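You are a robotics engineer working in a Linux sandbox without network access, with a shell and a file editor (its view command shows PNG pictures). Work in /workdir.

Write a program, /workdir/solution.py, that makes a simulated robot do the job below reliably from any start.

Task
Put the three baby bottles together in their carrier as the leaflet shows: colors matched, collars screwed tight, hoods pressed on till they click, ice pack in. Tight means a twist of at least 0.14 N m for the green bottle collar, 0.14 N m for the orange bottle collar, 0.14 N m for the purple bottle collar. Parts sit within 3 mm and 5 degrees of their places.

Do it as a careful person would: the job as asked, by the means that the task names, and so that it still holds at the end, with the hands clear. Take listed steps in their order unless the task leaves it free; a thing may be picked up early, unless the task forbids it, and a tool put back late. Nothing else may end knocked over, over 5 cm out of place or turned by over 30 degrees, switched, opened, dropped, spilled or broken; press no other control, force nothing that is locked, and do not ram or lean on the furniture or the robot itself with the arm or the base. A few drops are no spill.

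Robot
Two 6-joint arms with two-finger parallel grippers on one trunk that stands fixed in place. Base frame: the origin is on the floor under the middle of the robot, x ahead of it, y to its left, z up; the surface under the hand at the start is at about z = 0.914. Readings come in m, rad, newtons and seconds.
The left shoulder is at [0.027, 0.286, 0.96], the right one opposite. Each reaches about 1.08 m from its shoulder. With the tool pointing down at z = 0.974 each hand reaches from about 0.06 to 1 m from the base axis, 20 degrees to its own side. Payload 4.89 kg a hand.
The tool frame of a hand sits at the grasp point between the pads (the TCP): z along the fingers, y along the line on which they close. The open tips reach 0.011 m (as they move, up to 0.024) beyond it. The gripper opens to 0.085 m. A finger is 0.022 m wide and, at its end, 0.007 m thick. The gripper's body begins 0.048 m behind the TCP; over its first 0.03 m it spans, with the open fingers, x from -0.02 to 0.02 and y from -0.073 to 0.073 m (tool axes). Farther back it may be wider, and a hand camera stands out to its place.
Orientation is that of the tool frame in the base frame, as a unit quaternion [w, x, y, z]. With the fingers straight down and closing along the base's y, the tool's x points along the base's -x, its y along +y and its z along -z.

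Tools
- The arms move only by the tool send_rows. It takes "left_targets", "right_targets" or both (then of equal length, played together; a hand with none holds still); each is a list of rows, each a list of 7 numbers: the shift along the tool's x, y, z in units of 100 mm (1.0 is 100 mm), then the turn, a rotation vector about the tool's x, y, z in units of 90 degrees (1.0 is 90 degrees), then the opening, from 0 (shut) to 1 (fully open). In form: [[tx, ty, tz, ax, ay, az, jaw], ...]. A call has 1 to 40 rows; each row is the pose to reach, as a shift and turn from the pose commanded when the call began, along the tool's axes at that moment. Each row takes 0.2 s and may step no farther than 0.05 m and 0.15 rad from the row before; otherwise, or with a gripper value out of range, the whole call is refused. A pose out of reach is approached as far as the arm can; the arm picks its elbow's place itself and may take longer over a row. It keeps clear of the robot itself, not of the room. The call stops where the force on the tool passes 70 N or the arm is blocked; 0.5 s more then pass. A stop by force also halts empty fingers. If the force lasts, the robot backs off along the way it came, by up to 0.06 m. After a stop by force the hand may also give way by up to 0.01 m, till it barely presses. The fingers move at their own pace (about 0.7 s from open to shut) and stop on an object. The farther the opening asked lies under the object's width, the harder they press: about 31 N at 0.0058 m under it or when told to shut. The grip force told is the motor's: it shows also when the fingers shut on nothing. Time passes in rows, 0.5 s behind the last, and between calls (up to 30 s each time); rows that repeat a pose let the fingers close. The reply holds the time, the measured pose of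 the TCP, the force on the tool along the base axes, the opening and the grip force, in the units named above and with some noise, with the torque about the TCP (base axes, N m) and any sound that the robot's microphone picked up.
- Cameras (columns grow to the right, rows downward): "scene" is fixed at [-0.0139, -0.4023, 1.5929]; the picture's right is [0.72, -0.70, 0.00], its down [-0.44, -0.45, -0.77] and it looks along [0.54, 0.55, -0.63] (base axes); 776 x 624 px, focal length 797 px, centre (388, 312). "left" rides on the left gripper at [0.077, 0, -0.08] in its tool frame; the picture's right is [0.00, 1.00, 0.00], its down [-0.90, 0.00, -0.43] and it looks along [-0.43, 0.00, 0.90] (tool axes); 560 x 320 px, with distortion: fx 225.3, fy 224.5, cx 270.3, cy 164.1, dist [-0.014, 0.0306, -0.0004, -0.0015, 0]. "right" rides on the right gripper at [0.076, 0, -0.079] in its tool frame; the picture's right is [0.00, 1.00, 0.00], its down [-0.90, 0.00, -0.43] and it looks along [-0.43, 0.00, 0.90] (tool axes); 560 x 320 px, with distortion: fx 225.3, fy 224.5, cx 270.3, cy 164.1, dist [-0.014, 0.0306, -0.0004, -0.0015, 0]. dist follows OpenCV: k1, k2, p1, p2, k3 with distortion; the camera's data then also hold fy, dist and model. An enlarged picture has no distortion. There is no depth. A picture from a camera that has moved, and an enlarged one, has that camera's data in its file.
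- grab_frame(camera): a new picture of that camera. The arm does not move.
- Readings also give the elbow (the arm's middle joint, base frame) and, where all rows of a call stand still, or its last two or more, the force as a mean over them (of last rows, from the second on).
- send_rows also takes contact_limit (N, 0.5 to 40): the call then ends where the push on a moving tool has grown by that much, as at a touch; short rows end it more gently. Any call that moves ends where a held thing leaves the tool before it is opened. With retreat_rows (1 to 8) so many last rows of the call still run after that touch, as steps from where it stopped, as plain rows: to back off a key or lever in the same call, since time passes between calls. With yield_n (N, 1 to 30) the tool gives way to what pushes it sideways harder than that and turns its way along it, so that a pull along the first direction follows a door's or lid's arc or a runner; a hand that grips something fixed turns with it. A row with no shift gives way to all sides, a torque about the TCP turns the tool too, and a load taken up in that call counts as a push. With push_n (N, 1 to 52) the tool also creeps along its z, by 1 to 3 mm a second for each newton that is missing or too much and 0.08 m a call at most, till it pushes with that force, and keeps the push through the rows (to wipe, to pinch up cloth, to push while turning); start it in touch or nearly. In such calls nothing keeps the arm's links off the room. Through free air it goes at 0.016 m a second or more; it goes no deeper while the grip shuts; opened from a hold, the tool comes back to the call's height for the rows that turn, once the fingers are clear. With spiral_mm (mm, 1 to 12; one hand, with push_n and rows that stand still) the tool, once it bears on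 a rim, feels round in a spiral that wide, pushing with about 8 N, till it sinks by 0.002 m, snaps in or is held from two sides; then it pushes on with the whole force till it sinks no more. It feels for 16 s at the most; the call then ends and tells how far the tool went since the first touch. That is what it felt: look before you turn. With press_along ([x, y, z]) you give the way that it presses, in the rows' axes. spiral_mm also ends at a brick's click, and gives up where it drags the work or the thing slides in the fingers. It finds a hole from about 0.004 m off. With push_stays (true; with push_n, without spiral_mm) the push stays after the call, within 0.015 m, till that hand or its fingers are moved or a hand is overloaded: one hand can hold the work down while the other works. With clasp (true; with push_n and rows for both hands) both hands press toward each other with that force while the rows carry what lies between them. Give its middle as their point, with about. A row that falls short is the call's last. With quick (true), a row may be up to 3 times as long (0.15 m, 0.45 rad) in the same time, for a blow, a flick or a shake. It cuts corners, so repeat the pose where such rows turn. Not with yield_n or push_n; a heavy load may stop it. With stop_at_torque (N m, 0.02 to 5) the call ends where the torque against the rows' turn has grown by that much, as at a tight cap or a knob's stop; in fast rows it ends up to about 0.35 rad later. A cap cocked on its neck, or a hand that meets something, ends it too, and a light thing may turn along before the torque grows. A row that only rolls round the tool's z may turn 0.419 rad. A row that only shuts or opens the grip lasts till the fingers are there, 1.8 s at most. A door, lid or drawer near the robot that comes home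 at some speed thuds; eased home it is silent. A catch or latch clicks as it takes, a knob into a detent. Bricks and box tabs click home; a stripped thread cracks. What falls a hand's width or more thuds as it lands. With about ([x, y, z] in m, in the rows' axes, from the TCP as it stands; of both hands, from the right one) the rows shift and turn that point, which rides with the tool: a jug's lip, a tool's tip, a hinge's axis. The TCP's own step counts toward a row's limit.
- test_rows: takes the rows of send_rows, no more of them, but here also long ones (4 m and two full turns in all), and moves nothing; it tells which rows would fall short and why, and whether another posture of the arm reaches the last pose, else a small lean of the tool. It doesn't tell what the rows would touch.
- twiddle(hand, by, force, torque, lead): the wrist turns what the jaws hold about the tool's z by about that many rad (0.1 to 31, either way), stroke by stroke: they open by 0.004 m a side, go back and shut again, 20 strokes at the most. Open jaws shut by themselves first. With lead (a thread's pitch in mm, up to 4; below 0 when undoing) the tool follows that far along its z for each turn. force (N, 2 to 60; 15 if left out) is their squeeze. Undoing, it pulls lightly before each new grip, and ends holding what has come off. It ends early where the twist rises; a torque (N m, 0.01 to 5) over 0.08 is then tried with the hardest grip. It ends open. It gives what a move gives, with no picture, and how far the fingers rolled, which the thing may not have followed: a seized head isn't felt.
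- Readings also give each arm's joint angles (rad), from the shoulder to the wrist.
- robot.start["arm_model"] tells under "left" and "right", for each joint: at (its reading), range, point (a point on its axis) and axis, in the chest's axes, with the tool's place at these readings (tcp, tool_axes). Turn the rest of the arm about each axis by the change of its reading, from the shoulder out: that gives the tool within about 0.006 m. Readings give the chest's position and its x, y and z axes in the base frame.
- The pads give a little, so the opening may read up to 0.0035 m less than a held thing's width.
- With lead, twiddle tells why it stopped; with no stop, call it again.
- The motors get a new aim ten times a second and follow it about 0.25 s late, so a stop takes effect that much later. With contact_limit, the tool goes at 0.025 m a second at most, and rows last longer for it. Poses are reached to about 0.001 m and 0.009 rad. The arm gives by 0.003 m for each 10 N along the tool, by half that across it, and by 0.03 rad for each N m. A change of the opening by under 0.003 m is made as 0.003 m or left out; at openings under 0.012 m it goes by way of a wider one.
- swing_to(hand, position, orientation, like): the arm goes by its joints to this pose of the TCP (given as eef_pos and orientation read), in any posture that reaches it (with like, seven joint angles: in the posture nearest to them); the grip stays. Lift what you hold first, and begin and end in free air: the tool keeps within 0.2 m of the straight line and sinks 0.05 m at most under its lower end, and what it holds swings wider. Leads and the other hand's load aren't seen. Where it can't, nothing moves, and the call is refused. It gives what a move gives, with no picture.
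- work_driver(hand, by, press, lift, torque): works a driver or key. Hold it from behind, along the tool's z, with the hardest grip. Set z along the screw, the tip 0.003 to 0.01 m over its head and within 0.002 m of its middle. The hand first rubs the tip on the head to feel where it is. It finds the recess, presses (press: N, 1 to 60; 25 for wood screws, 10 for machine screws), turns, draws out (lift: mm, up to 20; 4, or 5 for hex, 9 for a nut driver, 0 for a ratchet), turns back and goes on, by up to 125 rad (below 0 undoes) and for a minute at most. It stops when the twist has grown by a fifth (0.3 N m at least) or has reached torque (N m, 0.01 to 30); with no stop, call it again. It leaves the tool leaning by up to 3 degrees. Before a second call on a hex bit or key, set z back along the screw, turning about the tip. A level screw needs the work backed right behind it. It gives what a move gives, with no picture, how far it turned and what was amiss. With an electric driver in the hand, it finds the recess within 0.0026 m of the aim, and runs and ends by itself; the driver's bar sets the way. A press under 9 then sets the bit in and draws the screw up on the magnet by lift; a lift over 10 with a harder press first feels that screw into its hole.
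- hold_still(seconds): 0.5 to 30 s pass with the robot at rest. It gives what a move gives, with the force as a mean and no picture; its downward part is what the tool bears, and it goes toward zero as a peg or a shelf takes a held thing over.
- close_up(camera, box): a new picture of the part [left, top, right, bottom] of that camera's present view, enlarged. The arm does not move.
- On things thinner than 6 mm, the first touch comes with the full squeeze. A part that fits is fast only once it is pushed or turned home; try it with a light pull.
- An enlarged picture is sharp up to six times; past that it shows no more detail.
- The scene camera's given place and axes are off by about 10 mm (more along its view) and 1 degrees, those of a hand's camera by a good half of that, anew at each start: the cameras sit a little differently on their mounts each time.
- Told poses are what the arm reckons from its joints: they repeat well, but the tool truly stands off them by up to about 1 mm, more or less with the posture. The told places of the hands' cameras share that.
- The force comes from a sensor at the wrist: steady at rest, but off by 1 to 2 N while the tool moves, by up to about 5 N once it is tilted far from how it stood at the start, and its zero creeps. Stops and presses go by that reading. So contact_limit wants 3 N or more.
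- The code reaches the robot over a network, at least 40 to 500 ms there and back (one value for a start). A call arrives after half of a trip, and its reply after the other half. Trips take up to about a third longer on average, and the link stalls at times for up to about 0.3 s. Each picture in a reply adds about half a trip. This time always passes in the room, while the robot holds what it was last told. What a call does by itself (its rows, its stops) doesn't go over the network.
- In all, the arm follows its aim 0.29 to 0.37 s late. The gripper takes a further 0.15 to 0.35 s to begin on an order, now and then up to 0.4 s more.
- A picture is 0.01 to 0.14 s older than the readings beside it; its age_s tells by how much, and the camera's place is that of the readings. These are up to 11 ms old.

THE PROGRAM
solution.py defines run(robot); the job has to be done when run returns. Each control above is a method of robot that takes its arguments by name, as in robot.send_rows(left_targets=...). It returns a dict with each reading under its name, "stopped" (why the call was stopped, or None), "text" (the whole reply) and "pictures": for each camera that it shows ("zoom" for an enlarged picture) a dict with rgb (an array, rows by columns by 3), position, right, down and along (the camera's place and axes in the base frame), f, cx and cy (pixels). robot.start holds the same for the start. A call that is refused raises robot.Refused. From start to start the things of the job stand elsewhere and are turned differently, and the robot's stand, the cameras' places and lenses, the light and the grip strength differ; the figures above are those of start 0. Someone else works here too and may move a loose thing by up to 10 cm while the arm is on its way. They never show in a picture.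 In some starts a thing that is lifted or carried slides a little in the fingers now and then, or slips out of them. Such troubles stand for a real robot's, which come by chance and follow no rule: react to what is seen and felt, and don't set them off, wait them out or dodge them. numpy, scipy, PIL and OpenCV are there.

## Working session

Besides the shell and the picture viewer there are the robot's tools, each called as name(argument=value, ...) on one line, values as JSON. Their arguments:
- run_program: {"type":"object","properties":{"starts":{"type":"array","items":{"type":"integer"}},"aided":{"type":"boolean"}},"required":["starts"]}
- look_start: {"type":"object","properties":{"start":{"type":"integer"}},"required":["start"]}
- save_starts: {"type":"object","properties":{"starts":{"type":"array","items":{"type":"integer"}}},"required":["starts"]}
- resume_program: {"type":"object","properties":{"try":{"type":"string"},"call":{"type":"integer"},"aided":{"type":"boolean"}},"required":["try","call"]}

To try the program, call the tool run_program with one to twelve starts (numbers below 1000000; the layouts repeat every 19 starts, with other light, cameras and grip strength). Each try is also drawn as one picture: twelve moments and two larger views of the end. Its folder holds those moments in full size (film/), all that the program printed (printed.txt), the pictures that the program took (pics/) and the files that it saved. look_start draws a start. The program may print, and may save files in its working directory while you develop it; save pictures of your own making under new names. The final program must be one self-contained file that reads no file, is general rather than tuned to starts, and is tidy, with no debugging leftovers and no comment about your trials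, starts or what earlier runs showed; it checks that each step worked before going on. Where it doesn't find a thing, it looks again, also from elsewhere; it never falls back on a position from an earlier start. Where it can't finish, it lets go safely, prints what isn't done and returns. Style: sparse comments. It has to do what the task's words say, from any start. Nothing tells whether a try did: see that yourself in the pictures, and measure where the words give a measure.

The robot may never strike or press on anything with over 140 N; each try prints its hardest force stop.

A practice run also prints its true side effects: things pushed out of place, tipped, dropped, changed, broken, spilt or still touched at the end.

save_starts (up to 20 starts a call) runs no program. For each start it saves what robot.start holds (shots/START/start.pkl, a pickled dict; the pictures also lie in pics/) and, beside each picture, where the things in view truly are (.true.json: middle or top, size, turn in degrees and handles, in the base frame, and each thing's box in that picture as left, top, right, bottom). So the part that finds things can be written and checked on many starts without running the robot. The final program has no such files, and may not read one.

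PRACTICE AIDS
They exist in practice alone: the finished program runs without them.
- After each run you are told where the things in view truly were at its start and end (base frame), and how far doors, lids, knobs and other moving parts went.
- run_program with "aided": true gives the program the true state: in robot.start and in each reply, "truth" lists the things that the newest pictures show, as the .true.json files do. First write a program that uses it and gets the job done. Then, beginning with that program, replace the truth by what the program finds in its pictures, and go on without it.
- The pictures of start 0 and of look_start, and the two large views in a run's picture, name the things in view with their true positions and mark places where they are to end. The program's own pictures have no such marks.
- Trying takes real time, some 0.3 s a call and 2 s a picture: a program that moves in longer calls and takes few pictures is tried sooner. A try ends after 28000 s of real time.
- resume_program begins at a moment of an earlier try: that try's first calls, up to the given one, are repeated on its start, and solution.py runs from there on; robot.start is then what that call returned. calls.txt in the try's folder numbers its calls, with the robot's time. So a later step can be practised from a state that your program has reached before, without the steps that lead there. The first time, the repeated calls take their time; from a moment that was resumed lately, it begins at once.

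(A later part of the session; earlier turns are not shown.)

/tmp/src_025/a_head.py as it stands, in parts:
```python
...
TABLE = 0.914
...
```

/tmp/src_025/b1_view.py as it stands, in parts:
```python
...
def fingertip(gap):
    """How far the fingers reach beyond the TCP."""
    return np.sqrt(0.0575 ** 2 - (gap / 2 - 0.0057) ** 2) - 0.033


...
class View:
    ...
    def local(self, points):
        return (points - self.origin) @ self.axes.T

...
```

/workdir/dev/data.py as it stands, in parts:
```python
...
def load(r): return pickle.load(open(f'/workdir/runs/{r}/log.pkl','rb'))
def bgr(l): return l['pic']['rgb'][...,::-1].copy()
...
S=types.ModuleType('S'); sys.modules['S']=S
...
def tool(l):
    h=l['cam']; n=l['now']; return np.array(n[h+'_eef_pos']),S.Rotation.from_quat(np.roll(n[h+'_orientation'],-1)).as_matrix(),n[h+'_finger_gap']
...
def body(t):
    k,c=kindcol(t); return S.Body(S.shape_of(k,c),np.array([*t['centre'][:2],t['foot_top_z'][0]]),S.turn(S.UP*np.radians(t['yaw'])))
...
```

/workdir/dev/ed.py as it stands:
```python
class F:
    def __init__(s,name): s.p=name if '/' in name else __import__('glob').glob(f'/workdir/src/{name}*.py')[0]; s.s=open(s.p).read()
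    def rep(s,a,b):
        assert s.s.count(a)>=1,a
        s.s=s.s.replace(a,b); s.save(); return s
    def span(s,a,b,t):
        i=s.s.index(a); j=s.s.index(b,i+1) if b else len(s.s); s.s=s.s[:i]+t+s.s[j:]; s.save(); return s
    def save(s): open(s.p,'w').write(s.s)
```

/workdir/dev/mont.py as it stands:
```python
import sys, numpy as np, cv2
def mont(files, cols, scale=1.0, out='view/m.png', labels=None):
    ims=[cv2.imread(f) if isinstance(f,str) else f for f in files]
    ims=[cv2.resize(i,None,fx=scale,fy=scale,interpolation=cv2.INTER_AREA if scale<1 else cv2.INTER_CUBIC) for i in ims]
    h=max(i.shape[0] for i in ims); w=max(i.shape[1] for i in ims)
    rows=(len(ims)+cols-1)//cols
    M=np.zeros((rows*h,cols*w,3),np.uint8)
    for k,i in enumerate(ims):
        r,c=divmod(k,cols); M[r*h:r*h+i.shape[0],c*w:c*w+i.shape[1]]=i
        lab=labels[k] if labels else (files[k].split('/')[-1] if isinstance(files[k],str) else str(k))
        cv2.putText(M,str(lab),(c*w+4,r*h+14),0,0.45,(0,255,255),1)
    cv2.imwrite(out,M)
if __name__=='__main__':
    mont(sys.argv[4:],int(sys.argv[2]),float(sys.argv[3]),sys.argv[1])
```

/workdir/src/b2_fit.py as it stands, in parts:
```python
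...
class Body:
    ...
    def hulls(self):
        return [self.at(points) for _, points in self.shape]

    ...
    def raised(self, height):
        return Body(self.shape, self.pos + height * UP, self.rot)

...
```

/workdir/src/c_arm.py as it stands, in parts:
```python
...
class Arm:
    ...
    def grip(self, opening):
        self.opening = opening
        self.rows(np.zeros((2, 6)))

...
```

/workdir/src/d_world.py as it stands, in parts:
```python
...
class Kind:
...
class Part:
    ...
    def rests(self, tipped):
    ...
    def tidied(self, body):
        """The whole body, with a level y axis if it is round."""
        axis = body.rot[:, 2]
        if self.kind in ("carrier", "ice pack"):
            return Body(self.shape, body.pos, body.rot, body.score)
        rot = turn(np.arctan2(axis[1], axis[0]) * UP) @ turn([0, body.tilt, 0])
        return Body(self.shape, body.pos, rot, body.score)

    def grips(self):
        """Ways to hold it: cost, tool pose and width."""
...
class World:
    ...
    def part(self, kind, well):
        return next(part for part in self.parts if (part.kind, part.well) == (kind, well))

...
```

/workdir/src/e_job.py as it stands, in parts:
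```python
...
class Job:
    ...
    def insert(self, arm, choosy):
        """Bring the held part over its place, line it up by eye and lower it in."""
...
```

run_program(starts=[102,104,105,108,82,110,111,112,113,114,115,116], aided=true)

```text
start 102: the program ran to its end; ended at 1189 s after 679 calls; force stops 0; side effects: none; picture: runs/027_start102/film.png
truly, at the start (base frame, m): bottle carrier middle [0.57, 0.163, 0.932], turned -96.0 degrees; green travel bottle middle [0.533, 0.363, 0.969], turned -95.0 degrees; vent tube middle [0.524, 0.494, 0.977], turned -58.0 degrees; bottle nipple middle [0.412, 0.003, 0.934], turned -108.0 degrees; orange travel bottle middle [0.627, 0.381, 0.969], turned -83.0 degrees; vent tube middle [0.571, 0.523, 0.977], turned -58.0 degrees; bottle nipple middle [0.529, -0.008, 0.934], turned -105.0 degrees; purple travel bottle middle [0.418, 0.284, 0.969], turned -66.0 degrees; vent tube middle [0.617, 0.552, 0.977], turned -58.0 degrees; bottle nipple middle [0.546, -0.071, 0.934], turned -100.0 degrees; ice pack middle [0.377, 0.529, 0.951], turned -69.0 degrees; green bottle collar middle [0.605, -0.102, 0.924], turned -89.0 degrees; green bottle hood middle [0.535, -0.161, 0.937], turned -69.0 degrees; orange bottle collar middle [0.339, -0.051, 0.924], turned -80.0 degrees; orange bottle hood middle [0.645, -0.195, 0.937], turned -95.0 degrees; purple bottle collar middle [0.455, -0.083, 0.924], turned -106.0 degrees
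truly, at the end (base frame, m): bottle carrier middle [0.57, 0.163, 0.932], turned -96.0 degrees; green travel bottle middle [0.562, 0.242, 0.975], turned -62.0 degrees; vent tube middle [0.545, 0.086, 0.994], turned -75.0 degrees; orange travel bottle middle [0.552, 0.165, 0.975], turned -56.0 degrees; vent tube middle [0.552, 0.166, 0.994], turned -68.0 degrees; purple travel bottle middle [0.545, 0.086, 0.975], turned -84.0 degrees; vent tube middle [0.561, 0.242, 0.994], turned -67.0 degrees; ice pack middle [0.615, 0.158, 0.957], turned -96.0 degrees; green bottle collar middle [0.562, 0.242, 1.03], turned -92.0 degrees; green bottle hood middle [0.562, 0.242, 1.058], turned -76.0 degrees; orange bottle collar middle [0.552, 0.165, 1.03], turned -56.0 degrees; orange bottle hood middle [0.552, 0.165, 1.058], turned -62.0 degrees; purple bottle collar middle [0.545, 0.086, 1.03], turned -114.0 degrees; purple bottle hood middle [0.545, 0.086, 1.058], turned -56.0 degrees; vent drying stand middle [0.571, 0.523, 0.963], turned -58.0 degrees
orange vent: the orange vent is not in the hand
real 1609 cpu 30 sim 1188.7 calls 679

start 104: the program ran to its end; ended at 1367 s after 748 calls; force stops 0; side effects: none; picture: runs/027_start104/film.png
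truly, at the start (base frame, m): bottle carrier middle [0.536, 0.18, 0.932], turned -111.0 degrees; green travel bottle middle [0.516, 0.411, 0.969], turned -89.0 degrees; vent tube middle [0.623, 0.545, 0.977], turned -121.0 degrees; bottle nipple middle [0.342, 0.101, 0.934], turned -105.0 degrees; orange travel bottle middle [0.586, 0.378, 0.969], turned -95.0 degrees; vent tube middle [0.67, 0.517, 0.977], turned -121.0 degrees; bottle nipple middle [0.448, -0.043, 0.934], turned -102.0 degrees; purple travel bottle middle [0.372, 0.252, 0.969], turned -54.0 degrees; vent tube middle [0.718, 0.488, 0.977], turned -121.0 degrees; bottle nipple middle [0.578, -0.013, 0.934], turned -75.0 degrees; ice pack middle [0.517, 0.531, 0.951], turned -89.0 degrees; green bottle collar middle [0.629, -0.084, 0.924], turned -102.0 degrees; green bottle hood middle [0.528, -0.161, 0.937], turned -91.0 degrees; orange bottle collar middle [0.377, -0.018, 0.924], turned -107.0 degrees; orange bottle hood middle [0.638, -0.2, 0.937], turned -96.0 degrees; purple bottle collar middle [0.511, -0.09, 0.924], turned -75.0 degrees
truly, at the end (base frame, m): bottle carrier middle [0.536, 0.18, 0.932], turned -111.0 degrees; green travel bottle middle [0.549, 0.258, 0.975], turned -76.0 degrees; vent tube middle [0.519, 0.186, 0.994], turned -158.0 degrees; orange travel bottle middle [0.52, 0.185, 0.975], turned -175.0 degrees; vent tube middle [0.549, 0.258, 0.994], turned -156.0 degrees; purple travel bottle middle [0.492, 0.113, 0.975], turned -90.0 degrees; vent tube middle [0.491, 0.113, 0.994], turned -152.0 degrees; ice pack middle [0.578, 0.164, 0.957], turned -111.0 degrees; green bottle collar middle [0.549, 0.258, 1.03], turned -127.0 degrees; green bottle hood middle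 [0.549, 0.258, 1.058], turned -112.0 degrees; orange bottle collar middle [0.52, 0.185, 1.03], turned -130.0 degrees; orange bottle hood middle [0.52, 0.185, 1.058], turned -118.0 degrees; purple bottle collar middle [0.492, 0.113, 1.03], turned -54.0 degrees; purple bottle hood middle [0.492, 0.113, 1.058], turned -87.0 degrees
purple nipple: the purple nipple has shifted in the fingers
real 1841 cpu 36 sim 1366.8 calls 748

start 105: the program ran to its end; ended at 1382 s after 704 calls; force stops 0; side effects: none; picture: runs/027_start105/film.png
truly, at the start (base frame, m): bottle carrier middle [0.509, 0.168, 0.932], turned -107.0 degrees; green travel bottle middle [0.526, 0.378, 0.969], turned -86.0 degrees; vent tube middle [0.575, 0.499, 0.977], turned -81.0 degrees; bottle nipple middle [0.455, -0.004, 0.934], turned -98.0 degrees; orange travel bottle middle [0.647, 0.396, 0.969], turned -55.0 degrees; vent tube middle [0.63, 0.507, 0.977], turned -81.0 degrees; bottle nipple middle [0.549, -0.002, 0.934], turned -97.0 degrees; purple travel bottle middle [0.375, 0.387, 0.969], turned -81.0 degrees; vent tube middle [0.684, 0.515, 0.977], turned -81.0 degrees; bottle nipple middle [0.637, -0.019, 0.934], turned -80.0 degrees; ice pack middle [0.465, 0.537, 0.951], turned -79.0 degrees; green bottle collar middle [0.617, -0.092, 0.924], turned -69.0 degrees; green bottle hood middle [0.535, -0.193, 0.937], turned -104.0 degrees; orange bottle collar middle [0.382, -0.011, 0.924], turned -93.0 degrees; orange bottle hood middle [0.714, -0.177, 0.937], turned -96.0 degrees; purple bottle collar middle [0.483, -0.08, 0.924], turned -62.0 degrees
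truly, at the end (base frame, m): bottle carrier middle [0.51, 0.168, 0.932], turned -107.0 degrees; green travel bottle middle [0.516, 0.246, 0.975], turned -158.0 degrees; vent tube middle [0.471, 0.097, 0.994], turned -120.0 degrees; orange travel bottle middle [0.494, 0.172, 0.975], turned -113.0 degrees; vent tube middle [0.494, 0.172, 0.994], turned -94.0 degrees; purple travel bottle middle [0.472, 0.097, 0.975], turned -114.0 degrees; vent tube middle [0.516, 0.245, 0.994], turned -110.0 degrees; ice pack middle [0.553, 0.155, 0.957], turned -107.0 degrees; green bottle collar middle [0.516, 0.246, 1.03], turned -87.0 degrees; green bottle hood middle [0.516, 0.246, 1.058], turned -122.0 degrees; orange bottle collar middle [0.494, 0.172, 1.03], turned -100.0 degrees; orange bottle hood middle [0.494, 0.172, 1.058], turned -148.0 degrees; purple bottle collar middle [0.472, 0.097, 1.03], turned -85.0 degrees; purple bottle hood middle [0.472, 0.097, 1.058], turned -122.0 degrees; vent drying stand middle [0.63, 0.507, 0.963], turned -82.0 degrees
orange hood: stopped in row 7 (right hand): the held thing left the tool; the commanded pose is now the measured one
real 1862 cpu 33 sim 1381.6 calls 704

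start 108: the program ran to its end; ended at 1144 s after 675 calls; force stops 0; side effects: none; picture: runs/027_start108/film.png
truly, at the start (base frame, m): bottle carrier middle [0.56, 0.172, 0.932], turned -105.0 degrees; green travel bottle middle [0.418, 0.312, 0.969], turned -90.0 degrees; vent tube middle [0.504, 0.491, 0.977], turned -84.0 degrees; bottle nipple middle [0.428, -0.022, 0.934], turned -78.0 degrees; orange travel bottle middle [0.601, 0.384, 0.969], turned -79.0 degrees; vent tube middle [0.558, 0.496, 0.977], turned -84.0 degrees; bottle nipple middle [0.543, -0.059, 0.934], turned -99.0 degrees; purple travel bottle middle [0.477, 0.39, 0.969], turned -114.0 degrees; vent tube middle [0.613, 0.502, 0.977], turned -84.0 degrees; bottle nipple middle [0.568, -0.002, 0.934], turned -81.0 degrees; ice pack middle [0.365, 0.517, 0.951], turned -98.0 degrees; green bottle collar middle [0.697, -0.015, 0.924], turned -118.0 degrees; green bottle hood middle [0.521, -0.209, 0.937], turned -111.0 degrees; orange bottle collar middle [0.34, 0.025, 0.924], turned -101.0 degrees; orange bottle hood middle [0.714, -0.171, 0.937], turned -69.0 degrees; purple bottle collar middle [0.476, -0.09, 0.924], turned -125.0 degrees
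truly, at the end (base frame, m): bottle carrier middle [0.56, 0.172, 0.932], turned -105.0 degrees; green travel bottle middle [0.562, 0.251, 0.975], turned -63.0 degrees; vent tube middle [0.523, 0.1, 0.994], turned -101.0 degrees; orange travel bottle middle [0.543, 0.177, 0.975], turned -62.0 degrees; vent tube middle [0.561, 0.251, 0.994], turned -97.0 degrees; purple travel bottle middle [0.524, 0.101, 0.975], turned -134.0 degrees; vent tube middle [0.543, 0.176, 0.994], turned -88.0 degrees; ice pack middle [0.603, 0.162, 0.957], turned -104.0 degrees; green bottle collar middle [0.562, 0.251, 1.03], turned -145.0 degrees; green bottle hood middle [0.562, 0.251, 1.058], turned -125.0 degrees; orange bottle collar middle [0.543, 0.177, 1.03], turned -142.0 degrees; orange bottle hood middle [0.543, 0.177, 1.058], turned -39.0 degrees; purple bottle collar middle [0.524, 0.101, 1.03], turned -136.0 degrees; purple bottle hood middle [0.524, 0.101, 1.058], turned -98.0 degrees; vent drying stand middle [0.558, 0.496, 0.963], turned -84.0 degrees
real 1590 cpu 31 sim 1143.7 calls 675

start 82: the program ran to its end; ended at 1416 s after 729 calls; force stops 0; side effects: none; picture: runs/027_start82/film.png
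truly, at the start (base frame, m): bottle carrier middle [0.584, 0.177, 0.932], turned -76.0 degrees; green travel bottle middle [0.546, 0.423, 0.969], turned -75.0 degrees; vent tube middle [0.559, 0.516, 0.977], turned -89.0 degrees; bottle nipple middle [0.473, -0.036, 0.934], turned -84.0 degrees; orange travel bottle middle [0.647, 0.382, 0.969], turned -108.0 degrees; vent tube middle [0.614, 0.517, 0.977], turned -89.0 degrees; bottle nipple middle [0.532, -0.004, 0.934], turned -98.0 degrees; purple travel bottle middle [0.44, 0.356, 0.969], turned -114.0 degrees; vent tube middle [0.669, 0.518, 0.977], turned -89.0 degrees; bottle nipple middle [0.626, -0.006, 0.934], turned -86.0 degrees; ice pack middle [0.363, 0.394, 0.951], turned -93.0 degrees; green bottle collar middle [0.601, -0.074, 0.924], turned -69.0 degrees; green bottle hood middle [0.515, -0.157, 0.937], turned -95.0 degrees; orange bottle collar middle [0.376, -0.047, 0.924], turned -80.0 degrees; orange bottle hood middle [0.682, -0.116, 0.937], turned -125.0 degrees; purple bottle collar middle [0.444, -0.096, 0.924], turned -87.0 degrees
truly, at the end (base frame, m): bottle carrier middle [0.585, 0.181, 0.932], turned -76.0 degrees; green travel bottle middle [0.55, 0.253, 0.975], turned -30.0 degrees; vent tube middle [0.586, 0.103, 0.994], turned -81.0 degrees; orange travel bottle middle [0.569, 0.178, 0.975], turned 129.0 degrees; vent tube middle [0.569, 0.178, 0.994], turned -80.0 degrees; purple travel bottle middle [0.586, 0.102, 0.975], turned -114.0 degrees; vent tube middle [0.55, 0.253, 0.994], turned -91.0 degrees; ice pack middle [0.63, 0.193, 0.957], turned -76.0 degrees; green bottle collar middle [0.55, 0.253, 1.03], turned -61.0 degrees; green bottle hood middle [0.55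, 0.253, 1.058], turned -87.0 degrees; orange bottle collar middle [0.569, 0.178, 1.03], turned -112.0 degrees; orange bottle hood middle [0.569, 0.178, 1.058], turned -156.0 degrees; purple bottle collar middle [0.586, 0.102, 1.03], turned -76.0 degrees; purple bottle hood middle [0.586, 0.102, 1.058], turned -147.0 degrees; vent drying stand middle [0.614, 0.517, 0.963], turned -89.0 degrees
orange bottle: stopped in row 3 (left hand): the held thing left the tool; the commanded pose is now the measured one
real 1922 cpu 32 sim 1415.9 calls 729

start 110: the program ran to its end; ended at 1139 s after 709 calls; force stops 0; side effects: none; picture: runs/027_start110/film.png
truly, at the start (base frame, m): bottle carrier middle [0.493, 0.161, 0.932], turned -113.0 degrees; green travel bottle middle [0.507, 0.402, 0.969], turned -73.0 degrees; vent tube middle [0.619, 0.519, 0.977], turned -110.0 degrees; bottle nipple middle [0.427, -0.025, 0.934], turned -106.0 degrees; orange travel bottle middle [0.711, 0.325, 0.969], turned -68.0 degrees; vent tube middle [0.67, 0.501, 0.977], turned -110.0 degrees; bottle nipple middle [0.493, -0.011, 0.934], turned -82.0 degrees; purple travel bottle middle [0.377, 0.405, 0.969], turned -129.0 degrees; vent tube middle [0.722, 0.482, 0.977], turned -110.0 degrees; bottle nipple middle [0.623, -0.011, 0.934], turned -85.0 degrees; ice pack middle [0.46, 0.535, 0.951], turned -87.0 degrees; green bottle collar middle [0.631, -0.076, 0.924], turned -90.0 degrees; green bottle hood middle [0.545, -0.164, 0.937], turned -91.0 degrees; orange bottle collar middle [0.451, -0.102, 0.924], turned -60.0 degrees; orange bottle hood middle [0.607, -0.222, 0.937], turned -95.0 degrees; purple bottle collar middle [0.535, -0.089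, 0.924], turned -102.0 degrees
truly, at the end (base frame, m): bottle carrier middle [0.493, 0.161, 0.932], turned -113.0 degrees; green travel bottle middle [0.507, 0.24, 0.975], turned -73.0 degrees; vent tube middle [0.507, 0.24, 0.994], turned -152.0 degrees; orange travel bottle middle [0.478, 0.168, 0.975], turned -61.0 degrees; vent tube middle [0.478, 0.168, 0.994], turned -147.0 degrees; purple travel bottle middle [0.448, 0.096, 0.975], turned -167.0 degrees; vent tube middle [0.448, 0.097, 0.994], turned -148.0 degrees; ice pack middle [0.534, 0.143, 0.957], turned -113.0 degrees; green bottle collar middle [0.507, 0.24, 1.03], turned -126.0 degrees; green bottle hood middle [0.507, 0.24, 1.058], turned -115.0 degrees; orange bottle collar middle [0.478, 0.168, 1.03], turned -88.0 degrees; orange bottle hood middle [0.478, 0.168, 1.058], turned -118.0 degrees; purple bottle collar middle [0.448, 0.096, 1.03], turned -82.0 degrees; purple bottle hood middle [0.448, 0.096, 1.058], turned -97.0 degrees
purple nipple: the purple nipple has shifted in the fingers
real 1616 cpu 32 sim 1139.4 calls 709

start 111: the program ran to its end; ended at 1224 s after 710 calls; force stops 0; side effects: none; picture: runs/027_start111/film.png
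truly, at the start (base frame, m): bottle carrier middle [0.558, 0.189, 0.932], turned -91.0 degrees; green travel bottle middle [0.436, 0.309, 0.969], turned -93.0 degrees; vent tube middle [0.492, 0.551, 0.977], turned -98.0 degrees; bottle nipple middle [0.343, 0.018, 0.934], turned -63.0 degrees; orange travel bottle middle [0.567, 0.43, 0.969], turned -94.0 degrees; vent tube middle [0.547, 0.543, 0.977], turned -98.0 degrees; bottle nipple middle [0.467, 0.009, 0.934], turned -90.0 degrees; purple travel bottle middle [0.419, 0.421, 0.969], turned -91.0 degrees; vent tube middle [0.601, 0.536, 0.977], turned -98.0 degrees; bottle nipple middle [0.686, -0.002, 0.934], turned -62.0 degrees; ice pack middle [0.394, 0.535, 0.951], turned -103.0 degrees; green bottle collar middle [0.602, -0.098, 0.924], turned -94.0 degrees; green bottle hood middle [0.532, -0.158, 0.937], turned -81.0 degrees; orange bottle collar middle [0.393, -0.085, 0.924], turned -85.0 degrees; orange bottle hood middle [0.724, -0.07, 0.937], turned -110.0 degrees; purple bottle collar middle [0.534, -0.075, 0.924], turned -84.0 degrees
truly, at the end (base frame, m): bottle carrier middle [0.558, 0.189, 0.932], turned -91.0 degrees; green travel bottle middle [0.543, 0.267, 0.975], turned -64.0 degrees; vent tube middle [0.538, 0.112, 0.994], turned -109.0 degrees; orange travel bottle middle [0.542, 0.189, 0.975], turned -61.0 degrees; vent tube middle [0.542, 0.189, 0.994], turned -109.0 degrees; purple travel bottle middle [0.538, 0.112, 0.975], turned -101.0 degrees; vent tube middle [0.544, 0.268, 0.994], turned -102.0 degrees; ice pack middle [0.603, 0.188, 0.957], turned -91.0 degrees; green bottle collar middle [0.543, 0.267, 1.03], turned -98.0 degrees; green bottle hood middle [0.543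, 0.267, 1.058], turned -81.0 degrees; orange bottle collar middle [0.542, 0.189, 1.03], turned -85.0 degrees; orange bottle hood middle [0.542, 0.189, 1.058], turned -109.0 degrees; purple bottle collar middle [0.538, 0.112, 1.03], turned -84.0 degrees; purple bottle hood middle [0.538, 0.112, 1.058], turned -70.0 degrees; vent drying stand middle [0.547, 0.543, 0.963], turned -98.0 degrees
real 1609 cpu 31 sim 1224.3 calls 710

start 112: the program ran to its end; ended at 1141 s after 696 calls; force stops 0; side effects: none; picture: runs/027_start112/film.png
truly, at the start (base frame, m): bottle carrier middle [0.472, 0.175, 0.932], turned -78.0 degrees; green travel bottle middle [0.52, 0.366, 0.969], turned -71.0 degrees; vent tube middle [0.5, 0.498, 0.977], turned -89.0 degrees; bottle nipple middle [0.434, -0.01, 0.934], turned -73.0 degrees; orange travel bottle middle [0.642, 0.311, 0.969], turned -74.0 degrees; vent tube middle [0.555, 0.499, 0.977], turned -89.0 degrees; bottle nipple middle [0.539, -0.023, 0.934], turned -103.0 degrees; purple travel bottle middle [0.428, 0.358, 0.969], turned -90.0 degrees; vent tube middle [0.61, 0.501, 0.977], turned -89.0 degrees; bottle nipple middle [0.613, -0.004, 0.934], turned -89.0 degrees; ice pack middle [0.369, 0.496, 0.951], turned -97.0 degrees; green bottle collar middle [0.603, -0.084, 0.924], turned -101.0 degrees; green bottle hood middle [0.519, -0.157, 0.937], turned -97.0 degrees; orange bottle collar middle [0.439, -0.113, 0.924], turned -85.0 degrees; orange bottle hood middle [0.728, -0.088, 0.937], turned -117.0 degrees; purple bottle collar middle [0.512, -0.092, 0.924], turned -84.0 degrees
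truly, at the end (base frame, m): bottle carrier middle [0.472, 0.176, 0.932], turned -78.0 degrees; green travel bottle middle [0.44, 0.248, 0.975], turned -116.0 degrees; vent tube middle [0.471, 0.096, 0.994], turned -89.0 degrees; orange travel bottle middle [0.456, 0.173, 0.975], turned -125.0 degrees; vent tube middle [0.456, 0.174, 0.994], turned -91.0 degrees; purple travel bottle middle [0.471, 0.097, 0.975], turned -93.0 degrees; ice pack middle [0.516, 0.185, 0.957], turned -78.0 degrees; green bottle hood middle [0.44, 0.248, 1.058], turned -89.0 degrees; orange bottle collar middle [0.456, 0.173, 1.03], turned -81.0 degrees; orange bottle hood middle [0.456, 0.173, 1.058], turned -105.0 degrees; purple bottle collar middle [0.471, 0.097, 1.03], turned -18.0 degrees; purple bottle hood middle [0.471, 0.097, 1.058], turned -125.0 degrees; vent drying stand middle [0.555, 0.499, 0.963], turned -89.0 degrees
real 1576 cpu 31 sim 1140.6 calls 696

start 113: the program ran to its end; ended at 1280 s after 673 calls; force stops 0; side effects: none; picture: runs/027_start113/film.png
truly, at the start (base frame, m): bottle carrier middle [0.488, 0.193, 0.932], turned -80.0 degrees; green travel bottle middle [0.529, 0.383, 0.969], turned -79.0 degrees; vent tube middle [0.613, 0.538, 0.977], turned -117.0 degrees; bottle nipple middle [0.325, 0.083, 0.934], turned -96.0 degrees; orange travel bottle middle [0.613, 0.378, 0.969], turned -64.0 degrees; vent tube middle [0.662, 0.513, 0.977], turned -117.0 degrees; bottle nipple middle [0.54, -0.026, 0.934], turned -84.0 degrees; purple travel bottle middle [0.389, 0.414, 0.969], turned -61.0 degrees; vent tube middle [0.711, 0.488, 0.977], turned -117.0 degrees; bottle nipple middle [0.596, 0.0, 0.934], turned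 -86.0 degrees; ice pack middle [0.391, 0.525, 0.951], turned -75.0 degrees; green bottle collar middle [0.614, -0.089, 0.924], turned -99.0 degrees; green bottle hood middle [0.534, -0.201, 0.937], turned -116.0 degrees; orange bottle collar middle [0.379, -0.028, 0.924], turned -82.0 degrees; orange bottle hood middle [0.696, -0.134, 0.937], turned -79.0 degrees; purple bottle collar middle [0.536, -0.096, 0.924], turned -80.0 degrees
truly, at the end (base frame, m): bottle carrier middle [0.488, 0.192, 0.932], turned -80.0 degrees; green travel bottle middle [0.459, 0.266, 0.975], turned -120.0 degrees; vent tube middle [0.472, 0.189, 0.994], turned -118.0 degrees; orange travel bottle middle [0.472, 0.189, 0.975], turned -125.0 degrees; purple travel bottle middle [0.484, 0.112, 0.975], turned -97.0 degrees; vent tube middle [0.484, 0.112, 0.994], turned -122.0 degrees; ice pack middle [0.534, 0.201, 0.957], turned -80.0 degrees; green bottle collar middle [0.459, 0.266, 1.03], turned -88.0 degrees; green bottle hood middle [0.459, 0.266, 1.058], turned -105.0 degrees; orange bottle collar middle [0.472, 0.189, 1.03], turned -70.0 degrees; orange bottle hood middle [0.472, 0.189, 1.058], turned -115.0 degrees; purple bottle collar middle [0.484, 0.112, 1.03], turned -74.0 degrees; purple bottle hood middle [0.484, 0.112, 1.058], turned -79.0 degrees
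real 1705 cpu 30 sim 1280.2 calls 673

start 114: the program ran to its end; ended at 1264 s after 680 calls; force stops 0; side effects: none; picture: runs/027_start114/film.png
truly, at the start (base frame, m): bottle carrier middle [0.525, 0.189, 0.932], turned -65.0 degrees; green travel bottle middle [0.539, 0.429, 0.969], turned -109.0 degrees; vent tube middle [0.471, 0.545, 0.977], turned -92.0 degrees; bottle nipple middle [0.431, -0.004, 0.934], turned -91.0 degrees; orange travel bottle middle [0.624, 0.418, 0.969], turned -95.0 degrees; vent tube middle [0.525, 0.543, 0.977], turned -92.0 degrees; bottle nipple middle [0.523, -0.008, 0.934], turned -101.0 degrees; purple travel bottle middle [0.361, 0.391, 0.969], turned -80.0 degrees; vent tube middle [0.58, 0.541, 0.977], turned -92.0 degrees; bottle nipple middle [0.612, 0.008, 0.934], turned -77.0 degrees; ice pack middle [0.399, 0.537, 0.951], turned -93.0 degrees; green bottle collar middle [0.597, -0.07, 0.924], turned -92.0 degrees; green bottle hood middle [0.515, -0.175, 0.937], turned -84.0 degrees; orange bottle collar middle [0.349, -0.026, 0.924], turned -94.0 degrees; orange bottle hood middle [0.67, -0.16, 0.937], turned -113.0 degrees; purple bottle collar middle [0.42, -0.09, 0.924], turned -123.0 degrees
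truly, at the end (base frame, m): bottle carrier middle [0.525, 0.189, 0.932], turned -65.0 degrees; green travel bottle middle [0.477, 0.252, 0.975], turned -53.0 degrees; vent tube middle [0.511, 0.182, 0.994], turned -77.0 degrees; orange travel bottle middle [0.511, 0.182, 0.975], turned -127.0 degrees; vent tube middle [0.544, 0.113, 0.994], turned -80.0 degrees; purple travel bottle middle [0.544, 0.113, 0.975], turned -67.0 degrees; vent tube middle [0.477, 0.252, 0.994], turned -77.0 degrees; ice pack middle [0.565, 0.209, 0.957], turned -64.0 degrees; orange bottle collar middle [0.511, 0.182, 1.03], turned -74.0 degrees; orange bottle hood middle [0.511, 0.182, 1.058], turned -132.0 degrees; purple bottle collar middle [0.544, 0.113, 1.03], turned -100.0 degrees; purple bottle hood middle [0.544, 0.113, 1.058], turned -78.0 degrees; vent drying stand middle [0.525, 0.544, 0.963], turned -93.0 degrees
real 1747 cpu 31 sim 1263.5 calls 680

start 115: the program ran to its end; ended at 1186 s after 687 calls; force stops 0; side effects: tb nipple on the floor; picture: runs/027_start115/film.png
truly, at the start (base frame, m): bottle carrier middle [0.512, 0.196, 0.932], turned -84.0 degrees; green travel bottle middle [0.535, 0.421, 0.969], turned -102.0 degrees; vent tube middle [0.565, 0.529, 0.977], turned -81.0 degrees; bottle nipple middle [0.445, 0.005, 0.934], turned -99.0 degrees; orange travel bottle middle [0.645, 0.427, 0.969], turned -95.0 degrees; vent tube middle [0.619, 0.537, 0.977], turned -81.0 degrees; bottle nipple middle [0.512, -0.051, 0.934], turned -109.0 degrees; purple travel bottle middle [0.371, 0.392, 0.969], turned -77.0 degrees; vent tube middle [0.674, 0.545, 0.977], turned -81.0 degrees; bottle nipple middle [0.569, -0.029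, 0.934], turned -78.0 degrees; ice pack middle [0.468, 0.499, 0.951], turned -93.0 degrees; green bottle collar middle [0.611, -0.113, 0.924], turned -60.0 degrees; green bottle hood middle [0.538, -0.189, 0.937], turned -76.0 degrees; orange bottle collar middle [0.366, -0.047, 0.924], turned -60.0 degrees; orange bottle hood middle [0.7, -0.141, 0.937], turned -96.0 degrees; purple bottle collar middle [0.444, -0.108, 0.924], turned -101.0 degrees
truly, at the end (base frame, m): bottle carrier middle [0.512, 0.196, 0.932], turned -84.0 degrees; green travel bottle middle [0.487, 0.271, 0.975], turned -60.0 degrees; vent tube middle [0.503, 0.118, 0.994], turned -84.0 degrees; orange travel bottle middle [0.494, 0.194, 0.975], turned -134.0 degrees; vent tube middle [0.494, 0.193, 0.994], turned -75.0 degrees; purple travel bottle middle [0.503, 0.117, 0.975], turned -79.0 degrees; vent tube middle [0.487, 0.27, 0.994], turned -87.0 degrees; ice pack middle [0.556, 0.199, 0.957], turned -84.0 degrees; green bottle collar middle [0.487, 0.271, 1.03], turned -53.0 degrees; green bottle hood middle [0.487, 0.271, 1.058], turned -70.0 degrees; orange bottle collar middle [0.366, -0.047, 0.924], turned -60.0 degrees; purple bottle collar middle [0.503, 0.117, 1.03], turned -94.0 degrees; purple bottle hood middle [0.503, 0.117, 1.058], turned -50.0 degrees; vent drying stand middle [0.619, 0.537, 0.963], turned -81.0 degrees
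orange nipple: stopped in row 7 (right hand): the held thing left the tool; the commanded pose is now the measured one
orange nipple: stopped in row 8 (right hand): the held thing left the tool; the commanded pose is now the measured one
Not done: orange nipple (there is no room to grip the orange nipple)
Not done: orange collar (not reached)
Not done: orange hood (not reached)
real 1397 cpu 37 sim 1185.5 calls 687

start 116: the program ran to its end; ended at 1271 s after 750 calls; force stops 0; side effects: none; picture: runs/027_start116/film.png
truly, at the start (base frame, m): bottle carrier middle [0.503, 0.172, 0.932], turned -79.0 degrees; green travel bottle middle [0.532, 0.395, 0.969], turned -77.0 degrees; vent tube middle [0.499, 0.536, 0.977], turned -111.0 degrees; bottle nipple middle [0.338, 0.124, 0.934], turned -128.0 degrees; orange travel bottle middle [0.667, 0.354, 0.969], turned -74.0 degrees; vent tube middle [0.55, 0.516, 0.977], turned -111.0 degrees; bottle nipple middle [0.541, -0.002, 0.934], turned -119.0 degrees; purple travel bottle middle [0.412, 0.355, 0.969], turned -84.0 degrees; vent tube middle [0.602, 0.497, 0.977], turned -111.0 degrees; bottle nipple middle [0.622, -0.035, 0.934], turned -102.0 degrees; ice pack middle [0.415, 0.558, 0.951], turned -99.0 degrees; green bottle collar middle [0.605, -0.113, 0.924], turned -94.0 degrees; green bottle hood middle [0.508, -0.203, 0.937], turned -72.0 degrees; orange bottle collar middle [0.457, -0.087, 0.924], turned -99.0 degrees; orange bottle hood middle [0.598, -0.212, 0.937], turned -83.0 degrees; purple bottle collar middle [0.529, -0.088, 0.924], turned -104.0 degrees
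truly, at the end (base frame, m): bottle carrier middle [0.503, 0.172, 0.932], turned -79.0 degrees; green travel bottle middle [0.47, 0.245, 0.975], turned -125.0 degrees; vent tube middle [0.487, 0.168, 0.994], turned -112.0 degrees; orange travel bottle middle [0.487, 0.169, 0.975], turned -119.0 degrees; purple travel bottle middle [0.501, 0.093, 0.975], turned -78.0 degrees; vent tube middle [0.5, 0.093, 0.994], turned -104.0 degrees; ice pack middle [0.546, 0.181, 0.957], turned -79.0 degrees; green bottle collar middle [0.47, 0.245, 1.03], turned -87.0 degrees; green bottle hood middle [0.47, 0.245, 1.058], turned -63.0 degrees; orange bottle collar middle [0.487, 0.169, 1.03], turned -88.0 degrees; orange bottle hood middle [0.487, 0.169, 1.058], turned -116.0 degrees; purple bottle collar middle [0.501, 0.093, 1.03], turned -87.0 degrees; purple bottle hood middle [0.501, 0.093, 1.058], turned -100.0 degrees; vent drying stand middle [0.55, 0.516, 0.963], turned -111.0 degrees
purple nipple: the purple nipple has shifted in the fingers
purple nipple: the purple nipple has shifted in the fingers
real 1785 cpu 34 sim 1271.3 calls 750
```

```bash
cd /workdir; cp -r src /tmp/src_027; python dev/odd.py 027_start115 32 | grep -v "^  tq"; python dev/odd.py 027_start102 12 | grep -v "^  tq"; python dev/odd.py 027_start82 16 | grep -v "^  tq"; grep -h -B2 "TROUBLE in insert" runs/027*/trace.txt | cut -c1-150
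```

```text
== 027_start115
  160.4 #98 take green bottle left gap 0.0507 19.2 yaw 0.00 lean 1
  368.8 #235 ! send_rows rows<go<move stopped in row 7 (right hand): the held thing left the tool []
  393.2 #252 identify orange nipple True [565. -95. 924.9] tilt 109 score 0.91 err [ 1. 1. -0.1] tt 107
  429.9 #270 ! send_rows rows<go<move stopped in row 8 (right hand): the held thing left the tool ['heard: thud, thud, thud']
  429.9 #270 TROUBLE in take stopped in row 8 (right hand): the held thing left the tool
  431.4 #271 ! send_rows rows<go<move None ['heard: thud, thud, thud, thud']
  450.3 #285 identify orange nipple False False False
  472.3 #300 identify orange nipple False False False
  495.4 #315 identify orange nipple False False False
  516.2 #327 identify orange nipple False False False
  541.2 #342 identify orange nipple False False False
  564.7 #358 identify orange nipple False False False
  631.0 #401 identify orange nipple False False False
  652.0 #416 identify orange nipple True [691.5 512.8 924.9] tilt 109 score 0.44 err [ 204.5 240.8 -127.1] tt 0
  652.0 #416 TROUBLE in take there is no room to grip the orange nipple
== 027_start102
  251.2 #171 ! send_rows rows<go<feel stopped in row 9 (left hand): the held thing left the tool []
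  251.2 #171 TROUBLE in lower the orange vent is not in the hand
  279.2 #186 identify orange vent True [552.1 163.8 996.8] tilt 1 score 0.91 err [-0.9 -1.2 2.8] tt 0
  349.2 #227 take green nipple left gap 0.0244 20.0 yaw -0.00 lean 1
  503.1 #329 lower short 4.5 yaw 0.00 F [ 0. 0. -0.3] <green collar
  1028.8 #587 take orange hood right gap 0.0424 18.6 yaw -0.00 lean 1
  1141.7 #657 take ice pack left gap 0.02 23.2 yaw -1.21 lean 1
== 027_start82
  135.8 #74 ! send_rows rows<go<move stopped in row 3 (left hand): the held thing left the tool []
  163.6 #91 identify orange bottle True [664.8 384.3 969.2] tilt 0 score 0.25 err [-1.2 -0.7 0.3] tt 0
  248.7 #145 lower short 28.4 yaw 0.78 F [-0.3 -0.1 0.8] <green bottle
  250.2 #146 lower short 28.3 yaw 0.78 F [0.3 0. 1.1] <green bottle
  256.7 #147 ! send_rows rows<insert<install stopped in row 3 (left hand): it sank and bears again, or is held from two sides ['the left tool went since the first touch: [-
  1260.0 #654 take purple hood right gap 0.042 26.1 yaw 0.00 lean 1
  1343.1 #698 mh [-34.8 3.1 41.2] pitch -0.0 0.53 err [-0.6 -5.4 12.2] tt 5 <ice pack
  1347.7 #701 mh [-38.2 3.1 41.2] pitch -0.0 0.47 err [-0.2 -2.2 13.4] tt 4 <ice pack
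  1349.7 #703 mh [-37.9 3.1 41.2] pitch -0.0 0.48 err [-0.2 -2.9 12.3] tt 5 <ice pack
  1359.8 #707 lower short 41.4 yaw 1.57 F [ 1. -1.3 -1.2] <ice pack
  1362.7 #708 lower short 14.1 yaw 1.57 F [0.5 0.2 0.8] <ice pack
  1380.2 #709 ! send_rows rows<insert<install None ['the left tool went since the first touch: [0.0001, -0.0002, -0.0011]']
  1381.5 #710 lower short 13.2 yaw 1.56 F [0.2 0.2 0.9] <ice pack
```

View /workdir/runs/027_start115/film.png

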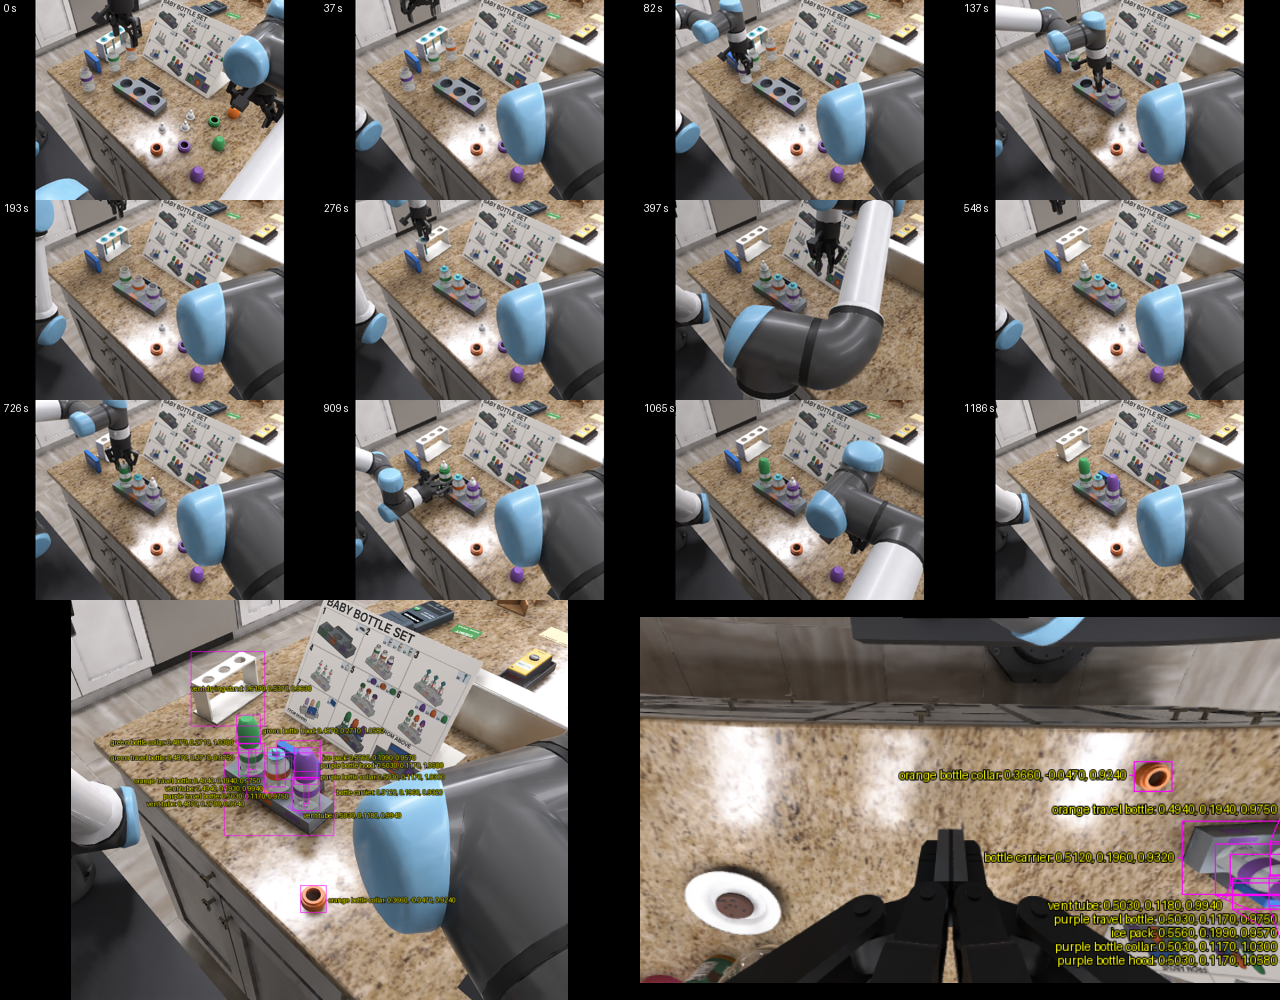

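```bash
cd /workdir && sed -n '/#252/,/#271/p' runs/027_start115/trace.txt | cut -c1-160; sed -n '253,272p' runs/027_start115/calls.txt | cut -c1-220; sed -n '/take ice/,$p' runs/027_start82/trace.txt | cut -c1-140; grep -h -B1 "shifted" runs/027*/trace.txt | head; grep -A1 "take purple nipple" runs/027_start{104,110,116}/trace.txt | grep measure | cut -c1-150
```

```text
 393.2 #252 identify orange nipple True [565.  -95.  924.9] tilt 109 score 0.91 err [ 1.   1.  -0.1] true tilt 107
 408.7 #260 follow orange nipple shift 0.8 0.59 err [ 0.4  1.5 -0.1] true tilt 107
 429.9 #270    ! send_rows rows<go<move stopped in row 8 (right hand): the held thing left the tool; the commanded pose is now the measured one ['heard: thud, t
 429.9 #270    TROUBLE in take stopped in row 8 (right hand): the held thing left the tool; the commanded pose is now the measured one
 431.4 #271    ! send_rows rows<go<move None ['heard: thud, thud, thud, thud']
253 395.3 s test_rows
254 395.4 s test_rows
255 397.1 s send_rows
256 398.8 s send_rows
257 400.4 s send_rows
258 402.2 s send_rows
259 408.7 s send_rows
260 408.8 s grab_frame
261 410.2 s send_rows
262 411.5 s send_rows
263 412.8 s send_rows
264 417.4 s send_rows
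265 420.6 s send_rows
266 423.9 s send_rows
267 424.0 s grab_frame
268 427.4 s send_rows
269 427.5 s grab_frame
270 429.9 s send_rows
271 431.4 s send_rows
272 433.2 s send_rows
1329.9 #692 take ice pack left gap 0.0199 42.4 yaw 1.51 lean 0
1343.1 #698 measure_hold [-34.8   3.1  41.2] pitch -0.0 0.53 err [-0.6 -5.4 12.2] true tilt 5
1347.7 #701 measure_hold [-38.2   3.1  41.2] pitch -0.0 0.47 err [-0.2 -2.2 13.4] true tilt 4
1349.7 #703 measure_hold [-37.9   3.1  41.2] pitch -0.0 0.48 err [-0.2 -2.9 12.3] true tilt 5
1359.8 #707 lower short 41.4 yaw 1.57 F [ 1.  -1.3 -1.2]
1362.7 #708 lower short 14.1 yaw 1.57 F [0.5 0.2 0.8]
1380.2 #709    ! send_rows rows<insert<install None ['the left tool went since the first touch: [0.0001, -0.0002, -0.0011]']
1381.5 #710 lower short 13.2 yaw 1.56 F [0.2 0.2 0.9]
1386.1 #714 measure_hold [-39.4   0.8  52.1] pitch -0.0 0.83 err [-1.  -1.3  0.5] true tilt 0
1388.2 #716 measure_hold [-39.3   1.1  52.1] pitch -0.0 0.83 err [-1.3 -1.1  1. ] true tilt 0
1400.5 #720 lower short 2.3 yaw 1.57 F [ 0.7 -0.1  0.4]
1405.7 #724 confirm ice pack err [-2.5 -1.5 -0.5] true tilt 0
runs/027_start104/trace.txt- 474.2 #294 measure_hold [-0.4  0.5  8.5] pitch 0.0 0.02 err [0.9 0.5 0.1] true tilt 0
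runs/027_start104/trace.txt- 535.2 #331 measure_hold [ 0.1 -0.7  7.8] pitch -0.0 0.27 err [-0.1 -0.6 -0.1] true tilt 0
runs/027_start110/trace.txt- 380.2 #273 measure_hold [2.2 0.5 7.4] pitch -0.0 0.11 err [-2.   0.3 -0.1] true tilt 0
runs/027_start110/trace.txt- 433.2 #310 measure_hold [0.3 0.3 7.7] pitch 0.0 0.29 err [-0.8  0.  -0.6] true tilt 0
runs/027_start116/trace.txt- 407.0 #276 measure_hold [0.8 0.6 7.5] pitch -0.0 0.07 err [ 0.4  0.3 -0.2] true tilt 0
runs/027_start116/trace.txt- 465.3 #316 measure_hold [ 0.8 -0.   7.3] pitch 0.0 0.12 err [ 0.6 -0.4  0.1] true tilt 0
runs/027_start116/trace.txt- 520.4 #353 measure_hold [ 1.4 -0.1  7.2] pitch 0.0 0.11 err [-0.5 -0.2 -0.1] true tilt 0
```

```bash
cd /workdir/dev && cat > /tmp/v.py <<'E'
import sys; sys.path.insert(0,'/workdir/dev')
from data import *
L=load('027_start115'); ims=[]
for l in L:
    if 252<=l['n']<=275: print(l['n'],l['tag'],tool(l)[0]*1e3,tool(l)[1][:,2],tool(l)[2]); ims.append(bgr(l))
mont(ims,3,1,out='/tmp/a.png')
E
python /tmp/v.py
```

```text
252 look_round<seek<install [ 530.5   30.8 1189.8] [-0.21 -0.31 -0.93] 0.0364
260 follow<take<install [ 565.   -95.1 1016.3] [ 0.01  0.24 -0.97] 0.0323
267 look_round<seek<take [ 564.8  -94.1 1240.7] [ 0.  0. -1.] 0.0337
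269 look_round<seek<take [ 584.3  -64.  1199.9] [-0. -0. -1.] 0.0337
273 look_round<seek<install [ 564.1  -93.6 1240.5] [-0.  0. -1.] 0.0323
275 look_round<seek<install [ 585.5  -65.  1200.4] [-0. -0. -1.] 0.0323
```

View /tmp/a.png

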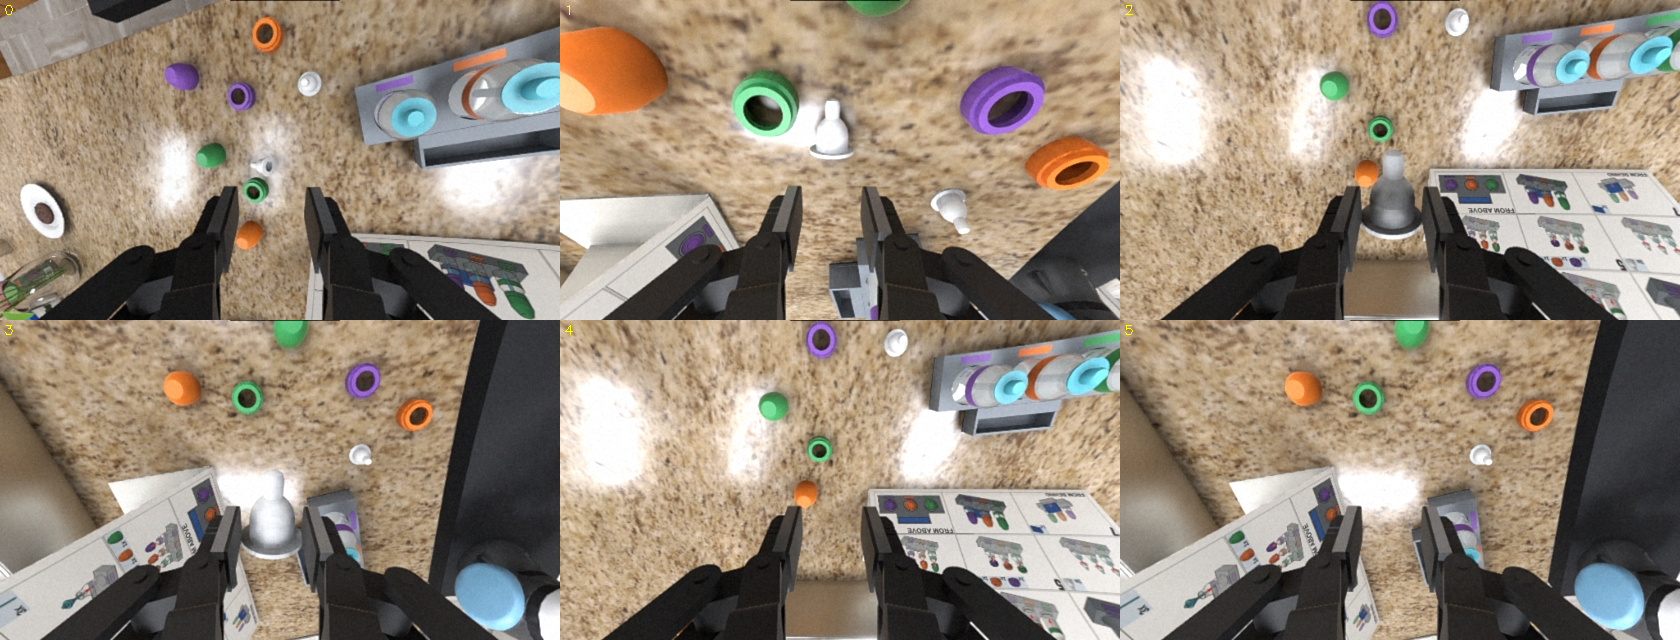

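```bash
cd /workdir && python - <<'E'
import sys; sys.path.insert(0,'dev')
from ed import F
F('d_').span('    tilts: tuple','CARRIER_TOP','''    firm: float  # the least score at which it counts as unmoved in the fingers
    tilts: tuple  # degrees at which it can lie


KINDS = {
    "bottle": Kind(0.051, 0.075, (0.055, 0.02), 0.950, 0.920, 0.008, 0.18, 0.3, (90, 180)),
    "vent": Kind(0.0148, 0.046, (0.0885,), 1.030, 0.945, 0.003, 0.45, 0, (81,)),
    "nipple": Kind(0.0245, 0.050, (0.004,), 1.044, 1.032, 0.003, 0.36, 0, (109,)),
    "collar": Kind(0.044, 0.062, (0.001, -0.005), 1.073, 1.025, 0.003, 0.45, 0.4, (90, 180)),
    "hood": Kind(0.043, 0.062, (0.003, -0.004), 1.073, 1.0364, 0.0015, 0.45, 0.2, (90, 112, 180)),
    "ice pack": Kind(0.0195, 0.038, (0.055,), 1.035, 0.919, 0.008, 0.4, 0.57, (90,)),
    "carrier": Kind(0, 0, (), 0, TABLE, 0, 0.33, 0, ()),
}
''')
F('e_').rep('.raised(entry + 0.025)) < 0.16 and choosy','.raised(entry + 0.025)) < spec.firm and choosy').rep('''                for extra, opening in ((0, max(part.spec.opening, width + 0.015)), (2.5, width + 0.008)):
''','''                span = max(width, 2 * np.abs(local[local[:, 2] < fingertip(width), 1]).max() - 0.002)
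                for extra, opening in ((0, max(part.spec.opening, span + 0.015)), (2.5, span + 0.008)):
''').rep('''                barred.append(rot)
                part.lost = True
''','''                barred.append(rot)
                arm.grip(opening + 0.008)  # it may be wedged between the fingers
                part.lost = True
''')
E
cat > dev/t_g.py <<'E'
from data import *
for k,c in (('bottle','green'),('vent','teal'),('nipple','pale'),('collar','green'),('hood','green'),('ice pack','blue')):
    p=S.Part(k,c); seen=set()
    for b in p.rests(True):
        key=(round(b.tilt,2),round(abs(b.rot[2,1])) if k=='ice pack' else 0)
        if key in seen: continue
        seen.add(key); p.body=p.tidied(b); own=np.concatenate(p.body.hulls()); o=[]
        for cost,pos,rot,w in p.grips():
            l=(own-pos)@rot; m=l[:,2]<S.fingertip(w)
            o.append((w,2*np.abs(l[m,1]).max()-.002 if m.any() else -1)) if cost<10 else 0
        o=np.array(o)*1e3; print(k,key,len(o),o.min(0) if len(o) else '',o.max(0) if len(o) else '')
E
cd dev; python t_g.py
```

```text
bottle (np.float64(0.0), 0) 480 [51.   49.87] [51.  50.2]
bottle (np.float64(1.57), 0) 114 [51. 50.] [51.  50.2]
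bottle (np.float64(3.14), 0) 1152 [51.   49.67] [51.  50.2]
vent (np.float64(0.0), 0) 240 [14.8  11.91] [14.8  30.58]
vent (np.float64(1.41), 0) 54 [14.8  29.53] [14.8 33. ]
nipple (np.float64(0.0), 0) 240 [24.5  23.44] [24.5  28.31]
nipple (np.float64(1.9), 0) 54 [24.5  32.12] [24.5 33. ]
collar (np.float64(0.0), 0) 480 [44.   42.72] [44. 43.]
collar (np.float64(1.57), 0) 114 [44. 43.] [44. 43.]
collar (np.float64(3.14), 0) 1152 [44.   42.72] [44. 43.]
hood (np.float64(0.0), 0) 480 [43.   41.72] [43.  42.8]
hood (np.float64(1.57), 0) 114 [43. 42.] [43.  42.8]
hood (np.float64(1.95), 0) 108 [43. 42.] [43.  42.8]
hood (np.float64(3.14), 0) 1152 [43.   42.52] [43.  42.8]
ice pack (np.float64(0.0), 0) 2 [19.5 17.2] [19.5 17.2]
ice pack (np.float64(1.57), 1) 48 [74.5 73. ] [74.5 73. ]
ice pack (np.float64(1.57), 0) 48 [19.5 17.2] [19.5 17.2]
```

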